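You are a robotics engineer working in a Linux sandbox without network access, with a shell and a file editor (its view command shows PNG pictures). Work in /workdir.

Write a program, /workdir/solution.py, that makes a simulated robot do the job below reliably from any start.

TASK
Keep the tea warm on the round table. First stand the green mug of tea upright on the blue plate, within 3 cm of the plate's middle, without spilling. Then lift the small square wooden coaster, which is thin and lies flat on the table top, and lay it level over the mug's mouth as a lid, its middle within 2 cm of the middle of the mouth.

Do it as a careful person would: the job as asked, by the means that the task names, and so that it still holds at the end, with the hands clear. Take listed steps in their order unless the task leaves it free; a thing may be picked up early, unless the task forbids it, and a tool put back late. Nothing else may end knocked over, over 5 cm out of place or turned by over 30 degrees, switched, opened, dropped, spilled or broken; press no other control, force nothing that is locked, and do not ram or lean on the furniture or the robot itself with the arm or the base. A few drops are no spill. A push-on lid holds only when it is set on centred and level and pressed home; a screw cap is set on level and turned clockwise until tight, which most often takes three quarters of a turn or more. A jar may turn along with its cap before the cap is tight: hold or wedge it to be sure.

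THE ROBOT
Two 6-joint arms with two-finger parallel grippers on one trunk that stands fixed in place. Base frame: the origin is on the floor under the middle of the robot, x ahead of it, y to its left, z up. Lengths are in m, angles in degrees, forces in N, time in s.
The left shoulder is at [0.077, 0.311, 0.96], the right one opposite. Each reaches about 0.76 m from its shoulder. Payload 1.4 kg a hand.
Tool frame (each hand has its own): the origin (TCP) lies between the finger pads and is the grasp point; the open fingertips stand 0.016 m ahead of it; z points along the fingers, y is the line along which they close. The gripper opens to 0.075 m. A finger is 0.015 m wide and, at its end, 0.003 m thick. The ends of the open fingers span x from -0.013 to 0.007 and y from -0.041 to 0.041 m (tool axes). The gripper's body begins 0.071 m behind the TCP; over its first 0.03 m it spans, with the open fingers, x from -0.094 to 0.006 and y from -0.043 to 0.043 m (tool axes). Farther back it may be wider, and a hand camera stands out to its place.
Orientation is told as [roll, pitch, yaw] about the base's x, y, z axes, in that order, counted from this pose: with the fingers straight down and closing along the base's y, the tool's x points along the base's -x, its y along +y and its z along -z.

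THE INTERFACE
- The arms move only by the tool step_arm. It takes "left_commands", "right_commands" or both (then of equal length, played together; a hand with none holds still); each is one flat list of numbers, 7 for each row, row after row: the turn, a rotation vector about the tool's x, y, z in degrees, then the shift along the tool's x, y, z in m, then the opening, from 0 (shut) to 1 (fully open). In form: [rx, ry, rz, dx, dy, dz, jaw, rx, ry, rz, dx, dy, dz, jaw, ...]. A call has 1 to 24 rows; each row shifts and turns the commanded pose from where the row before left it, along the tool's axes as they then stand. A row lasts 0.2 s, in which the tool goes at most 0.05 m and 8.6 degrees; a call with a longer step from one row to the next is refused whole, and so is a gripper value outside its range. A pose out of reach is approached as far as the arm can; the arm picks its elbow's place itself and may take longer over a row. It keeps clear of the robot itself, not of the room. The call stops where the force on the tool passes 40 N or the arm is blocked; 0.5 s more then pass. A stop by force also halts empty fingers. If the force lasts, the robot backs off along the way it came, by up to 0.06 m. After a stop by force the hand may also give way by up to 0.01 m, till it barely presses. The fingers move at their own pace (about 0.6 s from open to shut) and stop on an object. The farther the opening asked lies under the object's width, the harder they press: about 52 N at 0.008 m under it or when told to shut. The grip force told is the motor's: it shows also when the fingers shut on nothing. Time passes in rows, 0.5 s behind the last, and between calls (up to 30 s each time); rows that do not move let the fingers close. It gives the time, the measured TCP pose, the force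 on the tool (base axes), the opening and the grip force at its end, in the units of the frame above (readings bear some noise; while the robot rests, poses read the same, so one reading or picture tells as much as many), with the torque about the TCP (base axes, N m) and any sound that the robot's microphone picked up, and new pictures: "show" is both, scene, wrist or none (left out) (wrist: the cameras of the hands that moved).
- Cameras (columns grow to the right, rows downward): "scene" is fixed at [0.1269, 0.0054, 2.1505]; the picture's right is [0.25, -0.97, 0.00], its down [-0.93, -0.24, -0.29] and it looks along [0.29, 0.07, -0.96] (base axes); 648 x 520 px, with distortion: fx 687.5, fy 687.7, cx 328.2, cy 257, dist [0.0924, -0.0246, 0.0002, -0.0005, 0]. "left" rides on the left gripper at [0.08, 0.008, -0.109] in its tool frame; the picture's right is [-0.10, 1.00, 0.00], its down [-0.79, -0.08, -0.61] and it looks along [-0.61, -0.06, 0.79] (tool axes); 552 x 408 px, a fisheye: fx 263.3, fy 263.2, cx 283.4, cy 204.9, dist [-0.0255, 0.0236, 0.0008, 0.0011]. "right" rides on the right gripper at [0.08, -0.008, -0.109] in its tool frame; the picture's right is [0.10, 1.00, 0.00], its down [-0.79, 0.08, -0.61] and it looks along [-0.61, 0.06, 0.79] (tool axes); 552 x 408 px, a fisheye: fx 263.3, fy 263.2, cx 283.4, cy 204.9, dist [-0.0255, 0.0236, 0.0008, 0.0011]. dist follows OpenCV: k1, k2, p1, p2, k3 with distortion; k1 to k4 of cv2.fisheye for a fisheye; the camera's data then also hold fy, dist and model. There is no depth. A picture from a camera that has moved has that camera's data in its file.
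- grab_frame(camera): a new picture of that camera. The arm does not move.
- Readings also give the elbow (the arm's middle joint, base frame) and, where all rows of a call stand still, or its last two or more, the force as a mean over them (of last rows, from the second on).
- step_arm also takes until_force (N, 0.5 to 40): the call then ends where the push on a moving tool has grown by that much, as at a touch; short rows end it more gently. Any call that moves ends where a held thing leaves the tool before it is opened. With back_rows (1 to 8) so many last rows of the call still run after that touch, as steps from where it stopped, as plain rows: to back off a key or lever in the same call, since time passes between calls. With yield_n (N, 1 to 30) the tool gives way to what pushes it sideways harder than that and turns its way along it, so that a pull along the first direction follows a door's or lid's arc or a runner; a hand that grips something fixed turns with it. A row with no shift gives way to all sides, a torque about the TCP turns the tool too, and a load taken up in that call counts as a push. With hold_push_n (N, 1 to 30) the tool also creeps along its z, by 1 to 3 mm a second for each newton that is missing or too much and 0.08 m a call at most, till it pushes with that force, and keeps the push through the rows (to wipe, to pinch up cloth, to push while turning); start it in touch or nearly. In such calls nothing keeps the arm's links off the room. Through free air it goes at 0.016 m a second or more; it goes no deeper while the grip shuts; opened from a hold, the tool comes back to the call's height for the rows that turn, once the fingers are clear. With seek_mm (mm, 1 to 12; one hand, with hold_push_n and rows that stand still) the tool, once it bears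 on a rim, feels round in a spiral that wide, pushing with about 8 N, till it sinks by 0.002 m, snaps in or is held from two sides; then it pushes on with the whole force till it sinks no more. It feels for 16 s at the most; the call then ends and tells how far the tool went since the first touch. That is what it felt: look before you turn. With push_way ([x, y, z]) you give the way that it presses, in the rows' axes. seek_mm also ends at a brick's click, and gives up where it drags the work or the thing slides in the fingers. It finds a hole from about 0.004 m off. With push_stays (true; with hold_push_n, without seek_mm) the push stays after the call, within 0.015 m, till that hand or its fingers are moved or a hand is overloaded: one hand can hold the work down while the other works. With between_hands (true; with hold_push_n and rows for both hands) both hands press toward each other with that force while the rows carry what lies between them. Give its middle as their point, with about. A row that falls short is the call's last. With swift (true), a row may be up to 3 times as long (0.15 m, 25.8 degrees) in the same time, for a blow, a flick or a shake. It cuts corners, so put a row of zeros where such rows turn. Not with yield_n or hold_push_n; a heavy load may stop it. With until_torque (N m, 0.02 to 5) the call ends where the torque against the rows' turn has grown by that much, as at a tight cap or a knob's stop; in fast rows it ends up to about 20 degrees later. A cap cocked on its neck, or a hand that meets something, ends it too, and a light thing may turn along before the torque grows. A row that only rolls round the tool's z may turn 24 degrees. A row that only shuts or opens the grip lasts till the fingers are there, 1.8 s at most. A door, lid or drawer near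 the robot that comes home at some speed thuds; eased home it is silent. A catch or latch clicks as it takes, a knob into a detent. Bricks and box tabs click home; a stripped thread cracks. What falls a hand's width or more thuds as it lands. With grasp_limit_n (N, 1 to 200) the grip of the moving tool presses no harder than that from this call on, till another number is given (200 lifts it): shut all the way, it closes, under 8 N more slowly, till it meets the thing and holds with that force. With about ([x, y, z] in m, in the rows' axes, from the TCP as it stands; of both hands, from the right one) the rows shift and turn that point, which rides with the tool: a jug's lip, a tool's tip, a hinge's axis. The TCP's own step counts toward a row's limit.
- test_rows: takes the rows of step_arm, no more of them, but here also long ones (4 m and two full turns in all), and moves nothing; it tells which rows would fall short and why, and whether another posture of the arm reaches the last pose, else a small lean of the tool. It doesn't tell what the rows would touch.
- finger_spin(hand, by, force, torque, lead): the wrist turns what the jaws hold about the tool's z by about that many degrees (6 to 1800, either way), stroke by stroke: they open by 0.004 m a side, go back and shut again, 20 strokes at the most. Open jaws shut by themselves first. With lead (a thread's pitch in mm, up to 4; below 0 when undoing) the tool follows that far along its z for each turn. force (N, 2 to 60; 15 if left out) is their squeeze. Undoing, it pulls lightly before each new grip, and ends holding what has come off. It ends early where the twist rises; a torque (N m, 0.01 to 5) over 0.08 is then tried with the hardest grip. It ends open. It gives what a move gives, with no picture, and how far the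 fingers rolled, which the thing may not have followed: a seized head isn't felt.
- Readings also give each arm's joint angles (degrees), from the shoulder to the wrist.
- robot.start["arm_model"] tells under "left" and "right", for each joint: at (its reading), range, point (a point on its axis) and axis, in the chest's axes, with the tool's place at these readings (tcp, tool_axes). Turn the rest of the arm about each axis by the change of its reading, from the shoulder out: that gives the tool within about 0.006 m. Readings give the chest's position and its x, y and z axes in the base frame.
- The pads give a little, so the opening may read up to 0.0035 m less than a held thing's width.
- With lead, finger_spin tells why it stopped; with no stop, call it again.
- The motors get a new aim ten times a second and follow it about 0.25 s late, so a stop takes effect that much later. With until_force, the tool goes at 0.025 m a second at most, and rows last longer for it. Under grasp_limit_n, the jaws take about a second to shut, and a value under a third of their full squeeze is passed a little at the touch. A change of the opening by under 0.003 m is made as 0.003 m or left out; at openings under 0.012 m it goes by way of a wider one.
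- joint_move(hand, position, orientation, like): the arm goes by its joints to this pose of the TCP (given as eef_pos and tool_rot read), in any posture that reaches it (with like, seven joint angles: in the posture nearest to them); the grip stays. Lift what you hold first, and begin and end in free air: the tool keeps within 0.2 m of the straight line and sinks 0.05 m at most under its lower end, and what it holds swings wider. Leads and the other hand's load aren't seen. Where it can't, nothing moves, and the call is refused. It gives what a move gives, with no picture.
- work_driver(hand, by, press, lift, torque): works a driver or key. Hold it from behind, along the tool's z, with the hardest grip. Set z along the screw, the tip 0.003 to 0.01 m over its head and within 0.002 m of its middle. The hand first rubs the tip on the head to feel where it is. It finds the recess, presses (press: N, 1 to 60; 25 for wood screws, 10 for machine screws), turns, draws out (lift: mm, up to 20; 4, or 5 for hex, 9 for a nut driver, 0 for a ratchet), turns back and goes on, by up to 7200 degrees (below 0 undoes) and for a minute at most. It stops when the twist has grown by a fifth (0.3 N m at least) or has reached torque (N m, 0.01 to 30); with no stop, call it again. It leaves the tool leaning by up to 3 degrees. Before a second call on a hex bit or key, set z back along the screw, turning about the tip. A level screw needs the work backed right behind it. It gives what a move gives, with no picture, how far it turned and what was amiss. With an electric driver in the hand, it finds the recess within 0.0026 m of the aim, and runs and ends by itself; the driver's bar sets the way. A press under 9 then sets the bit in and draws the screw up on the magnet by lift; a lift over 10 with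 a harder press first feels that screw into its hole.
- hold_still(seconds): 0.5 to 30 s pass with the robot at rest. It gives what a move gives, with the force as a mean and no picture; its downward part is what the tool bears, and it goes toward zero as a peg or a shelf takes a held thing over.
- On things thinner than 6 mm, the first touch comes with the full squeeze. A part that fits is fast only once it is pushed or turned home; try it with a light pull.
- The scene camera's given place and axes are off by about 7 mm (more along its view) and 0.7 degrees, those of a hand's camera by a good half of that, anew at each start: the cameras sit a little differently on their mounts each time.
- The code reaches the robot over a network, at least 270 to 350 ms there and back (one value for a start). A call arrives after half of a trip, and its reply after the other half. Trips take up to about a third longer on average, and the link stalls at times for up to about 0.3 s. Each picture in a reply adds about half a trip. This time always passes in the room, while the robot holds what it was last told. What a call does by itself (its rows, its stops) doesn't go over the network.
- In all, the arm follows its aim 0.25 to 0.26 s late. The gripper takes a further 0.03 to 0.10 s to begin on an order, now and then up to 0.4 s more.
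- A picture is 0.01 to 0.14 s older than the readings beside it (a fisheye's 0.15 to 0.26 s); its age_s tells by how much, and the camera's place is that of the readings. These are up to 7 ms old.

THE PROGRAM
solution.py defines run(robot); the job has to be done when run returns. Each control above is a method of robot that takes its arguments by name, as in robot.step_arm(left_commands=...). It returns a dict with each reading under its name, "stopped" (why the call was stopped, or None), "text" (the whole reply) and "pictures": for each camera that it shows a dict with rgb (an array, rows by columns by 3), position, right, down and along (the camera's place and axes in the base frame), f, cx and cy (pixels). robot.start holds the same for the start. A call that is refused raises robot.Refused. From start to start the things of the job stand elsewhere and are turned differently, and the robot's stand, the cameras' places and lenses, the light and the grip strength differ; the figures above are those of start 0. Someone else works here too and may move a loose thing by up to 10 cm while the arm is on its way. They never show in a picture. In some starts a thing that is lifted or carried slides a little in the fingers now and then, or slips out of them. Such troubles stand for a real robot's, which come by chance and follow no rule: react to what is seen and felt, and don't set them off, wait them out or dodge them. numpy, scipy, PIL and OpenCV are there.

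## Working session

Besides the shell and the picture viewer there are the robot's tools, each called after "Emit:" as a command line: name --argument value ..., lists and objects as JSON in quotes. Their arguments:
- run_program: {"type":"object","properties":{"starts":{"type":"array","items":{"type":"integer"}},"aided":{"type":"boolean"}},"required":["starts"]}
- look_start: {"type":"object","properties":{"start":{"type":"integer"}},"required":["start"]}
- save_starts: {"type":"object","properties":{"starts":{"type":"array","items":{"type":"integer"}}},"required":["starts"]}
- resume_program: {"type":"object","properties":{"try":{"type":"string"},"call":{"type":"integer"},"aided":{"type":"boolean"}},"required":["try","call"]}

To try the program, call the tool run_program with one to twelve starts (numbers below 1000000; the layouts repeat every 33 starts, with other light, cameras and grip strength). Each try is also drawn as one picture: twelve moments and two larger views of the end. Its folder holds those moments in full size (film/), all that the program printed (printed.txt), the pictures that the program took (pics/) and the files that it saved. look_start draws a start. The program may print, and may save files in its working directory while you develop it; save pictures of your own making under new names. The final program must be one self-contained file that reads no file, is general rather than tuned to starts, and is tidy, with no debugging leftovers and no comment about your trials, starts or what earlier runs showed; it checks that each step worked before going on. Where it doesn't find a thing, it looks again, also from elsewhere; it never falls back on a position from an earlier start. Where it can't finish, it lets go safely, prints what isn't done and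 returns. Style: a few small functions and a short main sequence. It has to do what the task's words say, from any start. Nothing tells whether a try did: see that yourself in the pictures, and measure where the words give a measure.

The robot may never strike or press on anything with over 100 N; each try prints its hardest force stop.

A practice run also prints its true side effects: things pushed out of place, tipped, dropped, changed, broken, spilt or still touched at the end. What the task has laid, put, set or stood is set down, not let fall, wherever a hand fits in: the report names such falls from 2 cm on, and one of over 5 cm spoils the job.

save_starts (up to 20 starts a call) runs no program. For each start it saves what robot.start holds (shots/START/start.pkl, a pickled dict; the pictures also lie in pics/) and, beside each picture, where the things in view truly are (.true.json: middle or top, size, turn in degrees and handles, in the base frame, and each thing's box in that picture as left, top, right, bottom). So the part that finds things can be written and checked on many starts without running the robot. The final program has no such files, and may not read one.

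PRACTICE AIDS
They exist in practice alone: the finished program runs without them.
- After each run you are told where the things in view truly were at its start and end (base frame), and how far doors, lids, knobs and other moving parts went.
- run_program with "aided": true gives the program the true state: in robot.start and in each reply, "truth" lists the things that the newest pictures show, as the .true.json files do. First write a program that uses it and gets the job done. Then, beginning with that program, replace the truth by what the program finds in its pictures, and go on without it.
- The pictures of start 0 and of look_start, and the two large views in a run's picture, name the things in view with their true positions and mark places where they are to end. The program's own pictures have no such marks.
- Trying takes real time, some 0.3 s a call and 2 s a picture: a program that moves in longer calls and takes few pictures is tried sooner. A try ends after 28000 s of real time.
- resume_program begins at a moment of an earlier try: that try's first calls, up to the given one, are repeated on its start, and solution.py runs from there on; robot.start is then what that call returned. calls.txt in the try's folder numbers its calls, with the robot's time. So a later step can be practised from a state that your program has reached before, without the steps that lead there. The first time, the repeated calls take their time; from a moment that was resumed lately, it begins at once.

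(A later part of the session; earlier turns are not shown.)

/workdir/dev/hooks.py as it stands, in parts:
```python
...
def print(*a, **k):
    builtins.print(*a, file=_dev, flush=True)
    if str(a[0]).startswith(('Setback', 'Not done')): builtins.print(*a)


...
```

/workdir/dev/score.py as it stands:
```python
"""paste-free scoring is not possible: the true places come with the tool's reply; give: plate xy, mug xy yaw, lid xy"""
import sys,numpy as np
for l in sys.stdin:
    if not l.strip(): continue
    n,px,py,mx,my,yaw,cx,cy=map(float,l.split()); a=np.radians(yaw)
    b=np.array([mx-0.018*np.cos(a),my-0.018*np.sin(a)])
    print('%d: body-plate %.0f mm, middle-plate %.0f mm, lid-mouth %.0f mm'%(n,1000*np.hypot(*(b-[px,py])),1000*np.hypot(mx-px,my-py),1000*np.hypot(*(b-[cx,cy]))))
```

View /tmp/sb.png

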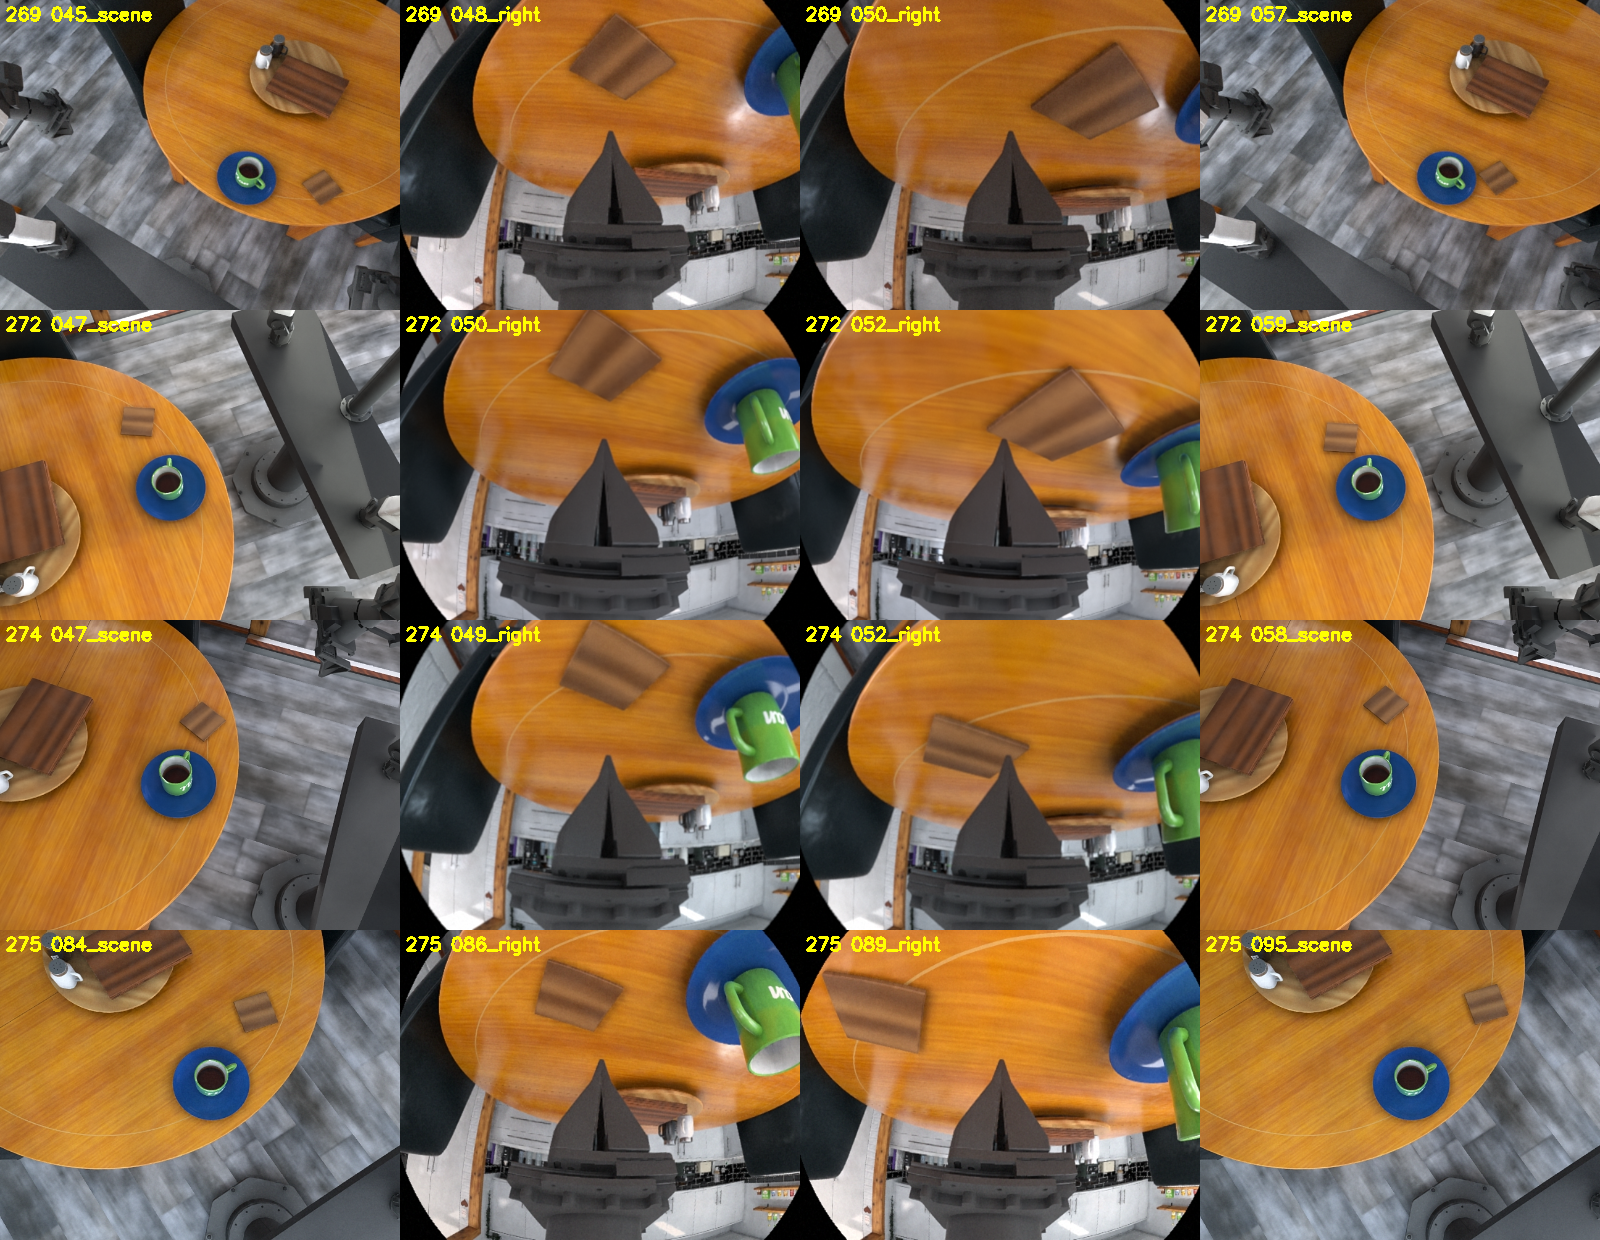

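Emit:
run_program --starts '[271,282,284,285,286,288,290,291,292,293,294,296]' --aided false

```text
start 271: the program ran to its end; ended at 157 s after 87 calls; force stops 0; side effects: none; picture: runs/045_start271/film.png
truly, at the start (base frame, m): green mug middle [0.622, 0.266, 0.826], turned -90.0 degrees; waffle plate top [0.516, 0.016, 0.786], turned 140.0 degrees; wooden coaster middle [0.582, -0.242, 0.783], turned -11.0 degrees; side plate middle [0.516, 0.016, 0.79], turned 140.0 degrees
truly, at the end (base frame, m): green mug middle [0.514, 0.0, 0.832], turned -118.0 degrees; waffle plate top [0.516, 0.016, 0.786], turned 140.0 degrees; wooden coaster middle [0.516, 0.021, 0.881], turned -96.0 degrees
truly, parts that move: bamboo turntable turns from 0 (shut) to 360 (open) degrees: 0 at the start, 0 to 0 on the way, 0 at the end
Done: the mug stands on the plate with the coaster on it as a lid.

start 282: the program ran to its end; ended at 166 s after 94 calls; force stops 0; side effects: none; picture: runs/045_start282/film.png
truly, at the start (base frame, m): green mug middle [0.562, 0.2, 0.826], turned -90.0 degrees; waffle plate top [0.491, -0.047, 0.786], turned 0.0 degrees; wooden coaster middle [0.562, -0.262, 0.783], turned 157.0 degrees; side plate middle [0.491, -0.047, 0.79], turned 0.0 degrees
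truly, at the end (base frame, m): green mug middle [0.484, -0.063, 0.832], turned -121.0 degrees; waffle plate top [0.491, -0.047, 0.786], turned 0.0 degrees; wooden coaster middle [0.489, -0.04, 0.881], turned 75.0 degrees
Done: the mug stands on the plate with the coaster on it as a lid.

start 284: the program ran to its end; ended at 197 s after 111 calls; force stops 0; side effects: none; picture: runs/045_start284/film.png
truly, at the start (base frame, m): green mug middle [0.471, 0.185, 0.826], turned -90.0 degrees; waffle plate top [0.591, -0.034, 0.786], turned 33.0 degrees; wooden coaster middle [0.597, -0.251, 0.783], turned -126.0 degrees; side plate middle [0.591, -0.034, 0.79], turned 33.0 degrees
truly, at the end (base frame, m): green mug middle [0.598, -0.055, 0.832], turned -84.0 degrees; waffle plate top [0.591, -0.034, 0.786], turned 33.0 degrees; wooden coaster middle [0.589, -0.044, 0.881], turned -100.0 degrees
truly, parts that move: bamboo turntable turns from 0 (shut) to 360 (open) degrees: 0 at the start, 0 to 0 on the way, 0 at the end
Done: the mug stands on the plate with the coaster on it as a lid.

start 285: the program ran to its end; ended at 181 s after 98 calls; force stops 0; side effects: none; picture: runs/045_start285/film.png
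truly, at the start (base frame, m): green mug middle [0.565, 0.166, 0.826], turned -90.0 degrees; waffle plate top [0.617, -0.024, 0.786], turned -78.0 degrees; wooden coaster middle [0.51, -0.276, 0.783], turned 96.0 degrees; side plate middle [0.617, -0.024, 0.79], turned -78.0 degrees
truly, at the end (base frame, m): green mug middle [0.618, -0.042, 0.832], turned -101.0 degrees; waffle plate top [0.617, -0.024, 0.786], turned -78.0 degrees; wooden coaster middle [0.616, -0.024, 0.881], turned 26.0 degrees
truly, parts that move: bamboo turntable turns from 0 (shut) to 360 (open) degrees: 0 at the start, 0 to 0 on the way, 0 at the end
Setback: the right hand doesn't see the coaster where it was
Done: the mug stands on the plate with the coaster on it as a lid.

start 286: the program ran to its end; ended at 183 s after 100 calls; force stops 0; side effects: none; picture: runs/045_start286/film.png
truly, at the start (base frame, m): green mug middle [0.575, 0.218, 0.826], turned -90.0 degrees; waffle plate top [0.666, 0.038, 0.786], turned 176.0 degrees; wooden coaster middle [0.578, -0.194, 0.783], turned 167.0 degrees; side plate middle [0.666, 0.038, 0.79], turned 176.0 degrees
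truly, at the end (base frame, m): green mug middle [0.67, 0.024, 0.832], turned -98.0 degrees; waffle plate top [0.666, 0.038, 0.786], turned 176.0 degrees; wooden coaster middle [0.667, 0.042, 0.881], turned 121.0 degrees
truly, parts that move: bamboo turntable turns from 0 (shut) to 360 (open) degrees: 0 at the start, 0 to 0 on the way, 0 at the end
Setback: the right hand doesn't see the coaster where it was
Done: the mug stands on the plate with the coaster on it as a lid.

start 288: the program ran to its end; ended at 192 s after 113 calls; force stops 0; side effects: none; picture: runs/045_start288/film.png
truly, at the start (base frame, m): green mug middle [0.663, 0.237, 0.826], turned -90.0 degrees; waffle plate top [0.657, 0.005, 0.786], turned 5.0 degrees; wooden coaster middle [0.659, -0.189, 0.783], turned 73.0 degrees; side plate middle [0.657, 0.005, 0.79], turned 5.0 degrees
truly, at the end (base frame, m): green mug middle [0.663, -0.017, 0.832], turned -100.0 degrees; waffle plate top [0.657, 0.005, 0.786], turned 5.0 degrees; wooden coaster middle [0.657, 0.002, 0.881], turned 21.0 degrees
truly, parts that move: bamboo turntable turns from 0 (shut) to 360 (open) degrees: 0 at the start, 0 to 0 on the way, 0 at the end
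Done: the mug stands on the plate with the coaster on it as a lid.

start 290: the program ran to its end; ended at 171 s after 97 calls; force stops 0; side effects: none; picture: runs/045_start290/film.png
truly, at the start (base frame, m): green mug middle [0.688, 0.223, 0.826], turned -90.0 degrees; waffle plate top [0.562, 0.018, 0.786], turned -92.0 degrees; wooden coaster middle [0.604, -0.246, 0.783], turned 122.0 degrees; side plate middle [0.562, 0.018, 0.79], turned -92.0 degrees
truly, at the end (base frame, m): green mug middle [0.559, 0.001, 0.832], turned -115.0 degrees; waffle plate top [0.562, 0.018, 0.786], turned -92.0 degrees; wooden coaster middle [0.565, 0.025, 0.881], turned 59.0 degrees
truly, parts that move: bamboo turntable turns from 0 (shut) to 360 (open) degrees: 0 at the start, 0 to 0 on the way, 0 at the end
Done: the mug stands on the plate with the coaster on it as a lid.

start 291: the program ran to its end; ended at 166 s after 94 calls; force stops 0; side effects: none; picture: runs/045_start291/film.png
truly, at the start (base frame, m): green mug middle [0.58, 0.22, 0.826], turned -90.0 degrees; waffle plate top [0.601, -0.013, 0.786], turned 99.0 degrees; wooden coaster middle [0.654, -0.224, 0.783], turned -174.0 degrees; side plate middle [0.601, -0.013, 0.79], turned 99.0 degrees
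truly, at the end (base frame, m): green mug middle [0.6, -0.029, 0.832], turned -105.0 degrees; waffle plate top [0.601, -0.013, 0.786], turned 99.0 degrees; wooden coaster middle [0.596, -0.01, 0.881], turned 120.0 degrees
truly, parts that move: bamboo turntable turns from 0 (shut) to 360 (open) degrees: 0 at the start, 0 to 0 on the way, 0 at the end
Done: the mug stands on the plate with the coaster on it as a lid.

start 292: the program ran to its end; ended at 160 s after 91 calls; force stops 0; side effects: none; picture: runs/045_start292/film.png
truly, at the start (base frame, m): green mug middle [0.622, 0.279, 0.826], turned -90.0 degrees; waffle plate top [0.491, 0.054, 0.786], turned -151.0 degrees; wooden coaster middle [0.498, -0.175, 0.783], turned 143.0 degrees; side plate middle [0.491, 0.054, 0.79], turned -151.0 degrees
truly, at the end (base frame, m): green mug middle [0.487, 0.038, 0.832], turned -120.0 degrees; waffle plate top [0.491, 0.054, 0.786], turned -151.0 degrees; wooden coaster middle [0.49, 0.06, 0.881], turned 73.0 degrees
Done: the mug stands on the plate with the coaster on it as a lid.

start 293: the program ran to its end; ended at 239 s after 133 calls; force stops 0; side effects: none; picture: runs/045_start293/film.png
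truly, at the start (base frame, m): green mug middle [0.613, 0.167, 0.826], turned -90.0 degrees; waffle plate top [0.644, -0.11, 0.786], turned -71.0 degrees; wooden coaster middle [0.689, -0.34, 0.783], turned -1.0 degrees; side plate middle [0.644, -0.11, 0.79], turned -71.0 degrees
truly, at the end (base frame, m): green mug middle [0.644, -0.126, 0.832], turned -110.0 degrees; waffle plate top [0.645, -0.112, 0.786], turned -72.0 degrees; wooden coaster middle [0.643, -0.108, 0.881], turned -54.0 degrees
truly, parts that move: bamboo turntable turns from 0 (shut) to 360 (open) degrees: 0 at the start, 0 to 0 on the way, 0 at the end
Done: the mug stands on the plate with the coaster on it as a lid.

start 294: the program ran to its end; ended at 152 s after 87 calls; force stops 0; side effects: none; picture: runs/045_start294/film.png
truly, at the start (base frame, m): green mug middle [0.684, 0.172, 0.826], turned -90.0 degrees; waffle plate top [0.553, -0.082, 0.786], turned 93.0 degrees; wooden coaster middle [0.635, -0.292, 0.783], turned 151.0 degrees; side plate middle [0.553, -0.082, 0.79], turned 93.0 degrees
truly, at the end (base frame, m): green mug middle [0.554, -0.1, 0.832], turned -116.0 degrees; waffle plate top [0.553, -0.082, 0.786], turned 93.0 degrees; wooden coaster middle [0.554, -0.077, 0.881], turned 79.0 degrees
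truly, parts that move: bamboo turntable turns from 0 (shut) to 360 (open) degrees: 0 at the start, 0 to 0 on the way, 0 at the end
Done: the mug stands on the plate with the coaster on it as a lid.

start 296: the program ran to its end; ended at 161 s after 89 calls; force stops 0; side effects: none; picture: runs/045_start296/film.png
truly, at the start (base frame, m): green mug middle [0.548, 0.157, 0.826], turned -90.0 degrees; waffle plate top [0.545, -0.067, 0.786], turned 75.0 degrees; wooden coaster middle [0.571, -0.275, 0.783], turned 157.0 degrees; side plate middle [0.545, -0.067, 0.79], turned 75.0 degrees
truly, at the end (base frame, m): green mug middle [0.546, -0.086, 0.832], turned -112.0 degrees; waffle plate top [0.545, -0.067, 0.786], turned 75.0 degrees; wooden coaster middle [0.547, -0.06, 0.881], turned 75.0 degrees
truly, parts that move: bamboo turntable turns from 0 (shut) to 360 (open) degrees: 0 at the start, 0 to 0 on the way, 0 at the end
Done: the mug stands on the plate with the coaster on it as a lid.
```

```bash
cd /workdir && md5sum solution.py old/final_c.py runs/045_start296/solution.py && python3 dev/score.py <<'E'
271 0.516 0.016 0.514 0.0 -118 0.516 0.021
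282 0.491 -0.047 0.484 -0.063 -121 0.489 -0.04
284 0.591 -0.034 0.598 -0.055 -84 0.589 -0.044
285 0.617 -0.024 0.618 -0.042 -101 0.616 -0.024
286 0.666 0.038 0.67 0.024 -98 0.667 0.042
288 0.657 0.005 0.663 -0.017 -100 0.657 0.002
290 0.562 0.018 0.559 0.001 -115 0.565 0.025
291 0.601 -0.013 0.6 -0.029 -105 0.596 -0.01
292 0.491 0.054 0.487 0.038 -120 0.49 0.06
293 0.645 -0.112 0.644 -0.126 -110 0.643 -0.108
294 0.553 -0.082 0.554 -0.1 -116 0.554 -0.077
296 0.545 -0.067 0.546 -0.086 -112 0.547 -0.06
E
python3 - <<'E'
import cv2,numpy as np,glob
ims=[]
for d in sorted(glob.glob('/workdir/runs/04[45]_start*')):
    f=sorted(glob.glob(d+'/pics/*_scene.png'))[-1]
    im=cv2.resize(cv2.imread(f),(324,260)); cv2.putText(im,d[-3:],(5,20),0,0.7,(0,255,255),2); ims.append(im)
cv2.imwrite('/tmp/ends.png',np.vstack([np.hstack(ims[i:i+6]) for i in range(0,24,6)]))
# scene pictures per try show how often a step was repeated
for d in sorted(glob.glob('/workdir/runs/04[45]_start*')):
    p=[f.split('/')[-1][4] for f in sorted(glob.glob(d+'/pics/*.png'))][3:]
    print(d[-3:],''.join(p).replace('s','|'))
E
grep -n "#" solution.py; grep -n -i "trial\|start [0-9]\|debug\|truth" solution.py
```

```text
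affd6a7fd190b5c959c3f557aff6b5c9  solution.py
affd6a7fd190b5c959c3f557aff6b5c9  old/final_c.py
affd6a7fd190b5c959c3f557aff6b5c9  runs/045_start296/solution.py
271: body-plate 6 mm, middle-plate 16 mm, lid-mouth 8 mm
282: body-plate 2 mm, middle-plate 17 mm, lid-mouth 9 mm
284: body-plate 6 mm, middle-plate 22 mm, lid-mouth 10 mm
285: body-plate 4 mm, middle-plate 18 mm, lid-mouth 5 mm
286: body-plate 8 mm, middle-plate 15 mm, lid-mouth 6 mm
288: body-plate 10 mm, middle-plate 23 mm, lid-mouth 9 mm
290: body-plate 5 mm, middle-plate 17 mm, lid-mouth 8 mm
291: body-plate 4 mm, middle-plate 16 mm, lid-mouth 9 mm
292: body-plate 5 mm, middle-plate 16 mm, lid-mouth 9 mm
293: body-plate 6 mm, middle-plate 14 mm, lid-mouth 7 mm
294: body-plate 9 mm, middle-plate 18 mm, lid-mouth 10 mm
296: body-plate 8 mm, middle-plate 19 mm, lid-mouth 11 mm
265 lr|lllllllll|rrrrr|rrr|r|r|r|r|r||r
266 lr|lllllllll|rrrrrr|rrr|r|r|r|r||r
268 lr|lllllll|llllllll|lllllllll|rrrrrr|rrr|r|r|r|r||l
269 lr|llllllll|rr|rrrrrr|rrr|r|r|r|r||r
270 lr|lllllllll|rrrrrr|rrrr|r|r|r|r||r
272 lr|lllllllll|rr|rrrrrr|rrr|r|r|r|r||l
274 lr|lllllllll|rr|rrrrrrrr|rrr|r|r|r|r||r
275 lr|llllllllll|rrrrrrrrr|rr|rrrrrrr|rrr|r|r|r|r||r
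277 lr|llllllllll|rrrrrrr|rrr|r|r|r|r||l
278 lr|llllllllll|rrrrr|rrr|r|r|r|r||l
280 lr|llllllllll|rrrrrrr|rrr|r|r|r|r||r
281 lr|llllllll|rrrrrrrrrr|rrrrrr|lll|l|l|l|l||r
271 lr|lllllllll|rrrrr|rrr|r|r|r|r||r
282 lr|llllllllll|rrrrrrr|rrr|r|r|r|r||r
284 lr|lllllll|lllllllll|rrrrrr|rrr|r|r|r|r||r
285 lr|llllllllll|rr|rrrrr|rrr|r|r|r|r||r
286 lr|lllllllll|rr|rrrrrrr|rrr|r|r|r|r||l
288 lr|llllllllll|rrrrr|rrrrr|lll|l|l|l|l|l|l||r
290 lr|lllllllllll|rrrrrrr|rrrr|r|r|r|r||r
291 lr|llllllllll|rrrrrr|rrr|r|r|r|r|r||r
292 lr|lllllllllll|rrrrr|rrr|r|r|r|r||l
293 lr|lllllllllll|rrrrrrrrrr|rrrr|rrrr|rrr|r|r|r|r||r
294 lr|lllllllll|rrrrr|rrr|r|r|r|r||r
296 lr|llllllllll|rrrrr|rrr|r|r|r|r||r
31:# ---------------------------------------------------------------- geometry
102:# ---------------------------------------------------------------- seeing
330:# ---------------------------------------------------------------- the arms
526:# ---------------------------------------------------------------- the things on the table
701:# ---------------------------------------------------------------- planning
898:# ---------------------------------------------------------------- the steps
```

View /tmp/ends.png

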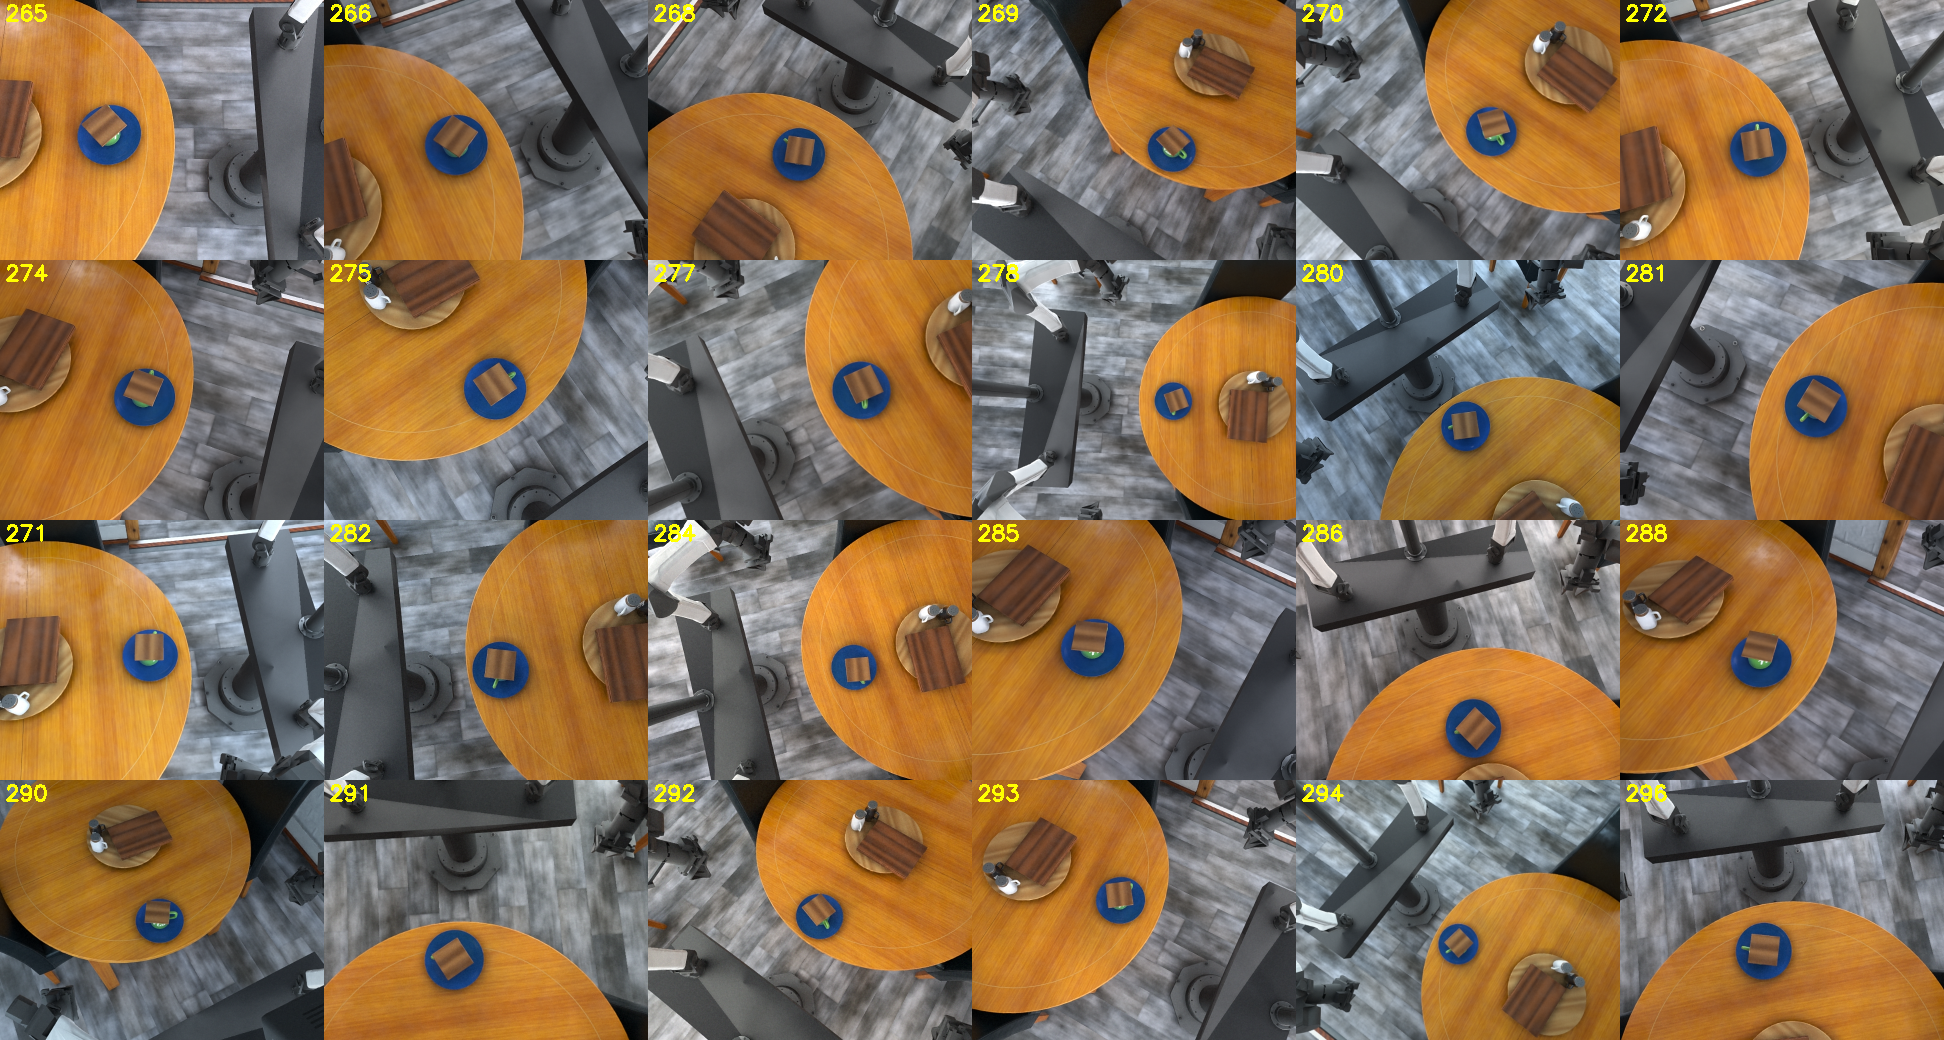

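View /workdir/runs/045_start293/film.png

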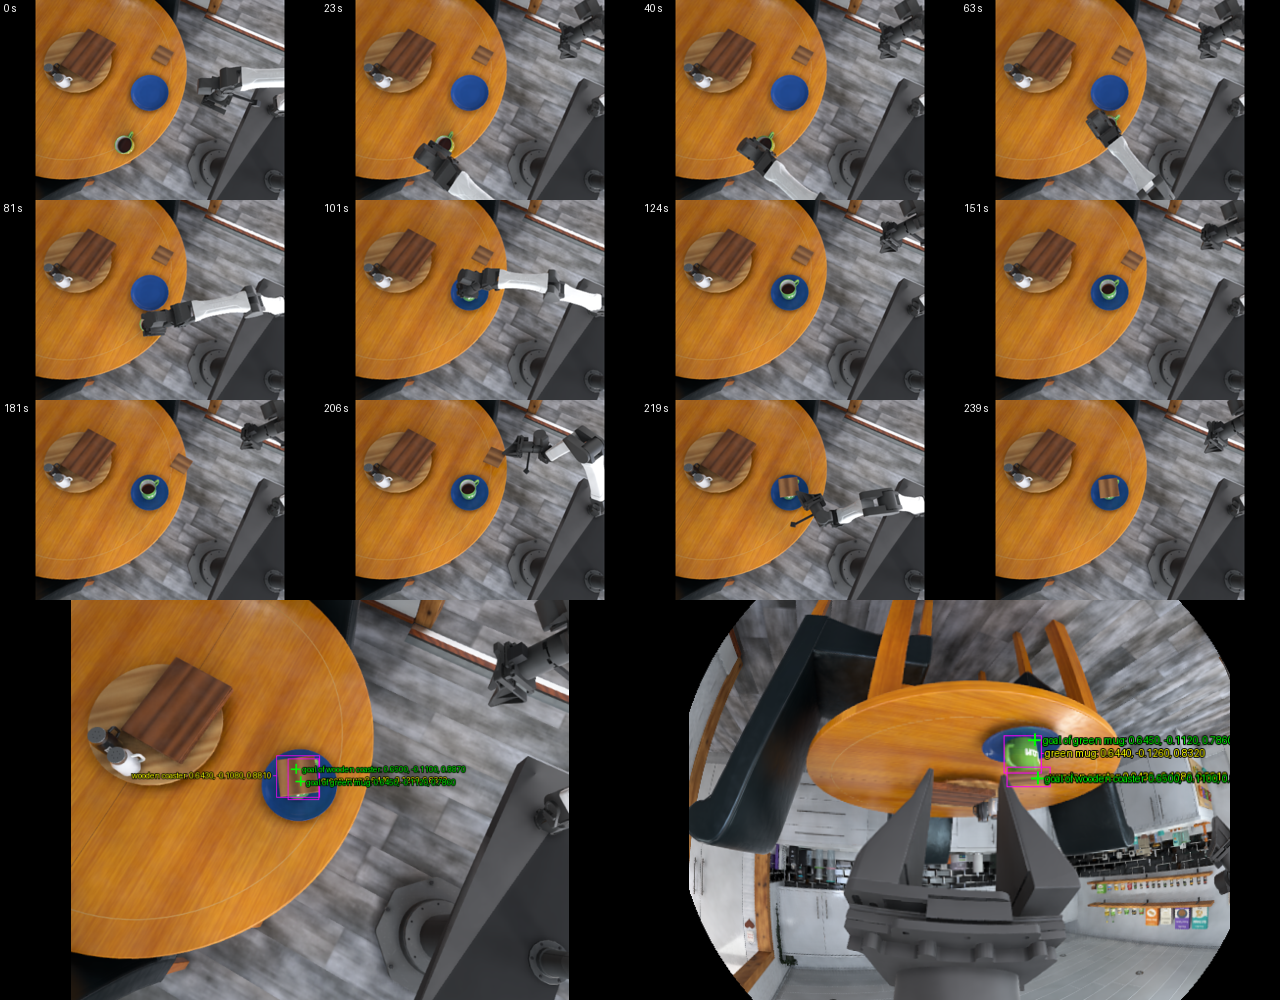

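```bash
cd /workdir && python3 - <<'E'
import cv2,numpy as np,glob
def pics(d): return sorted(glob.glob(f'/workdir/runs/{d}/pics/*.png'))[5:]
def tile(f,tag):
    im=cv2.resize(cv2.imread(f),(270,205)); cv2.putText(im,tag+' '+f.split('/')[-1][:-4],(3,16),0,0.5,(0,255,255),2); return im
rows=[]
p=pics('044_start268'); rows+= [[tile(f,'268') for f in p[3:10]],[tile(f,'268') for f in p[11:18]]]
p=pics('045_start284'); rows+= [[tile(f,'284') for f in [p[0]]+p[3:9]]]
for s,i in ((285,11),(286,10)):
    p=pics(f'045_start{s}'); rows.append([tile(f,str(s)) for f in p[i:i+7]])
cv2.imwrite('/tmp/re.png',np.vstack([np.hstack(r) for r in rows]))
E
```

```text
(no output)
```

View /tmp/re.png

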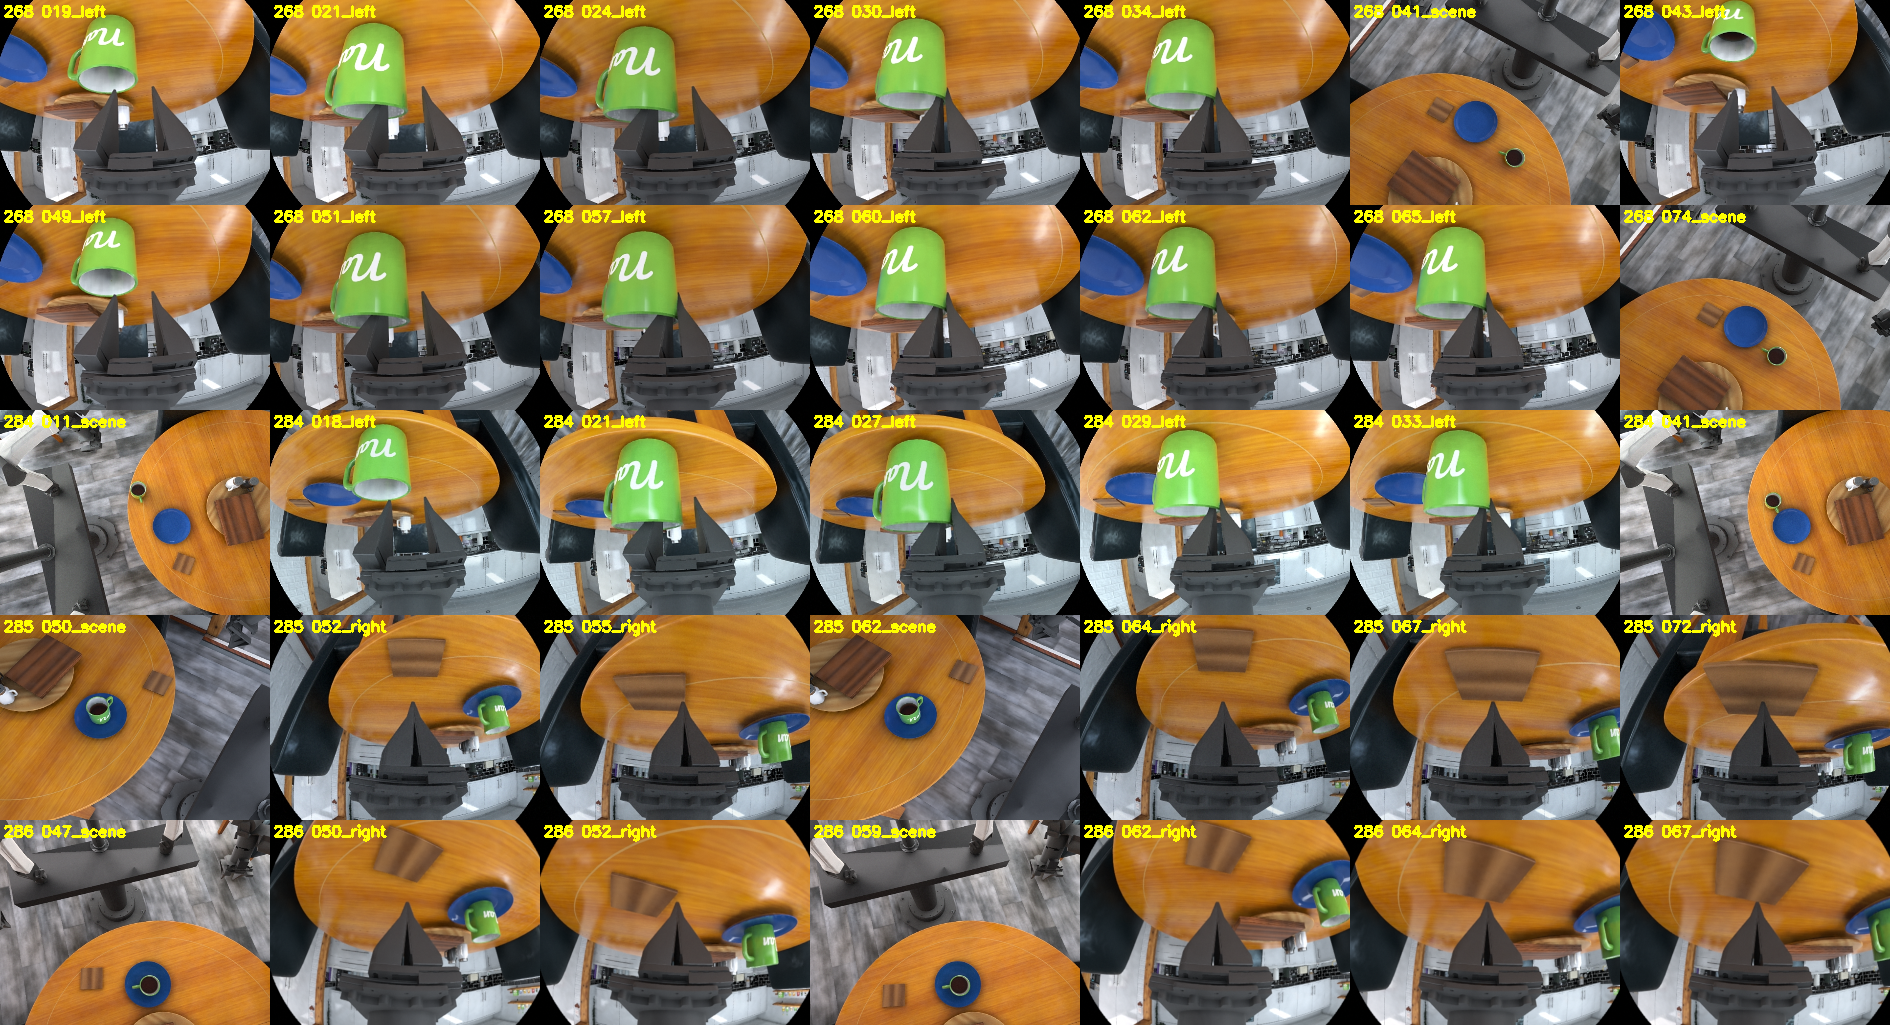

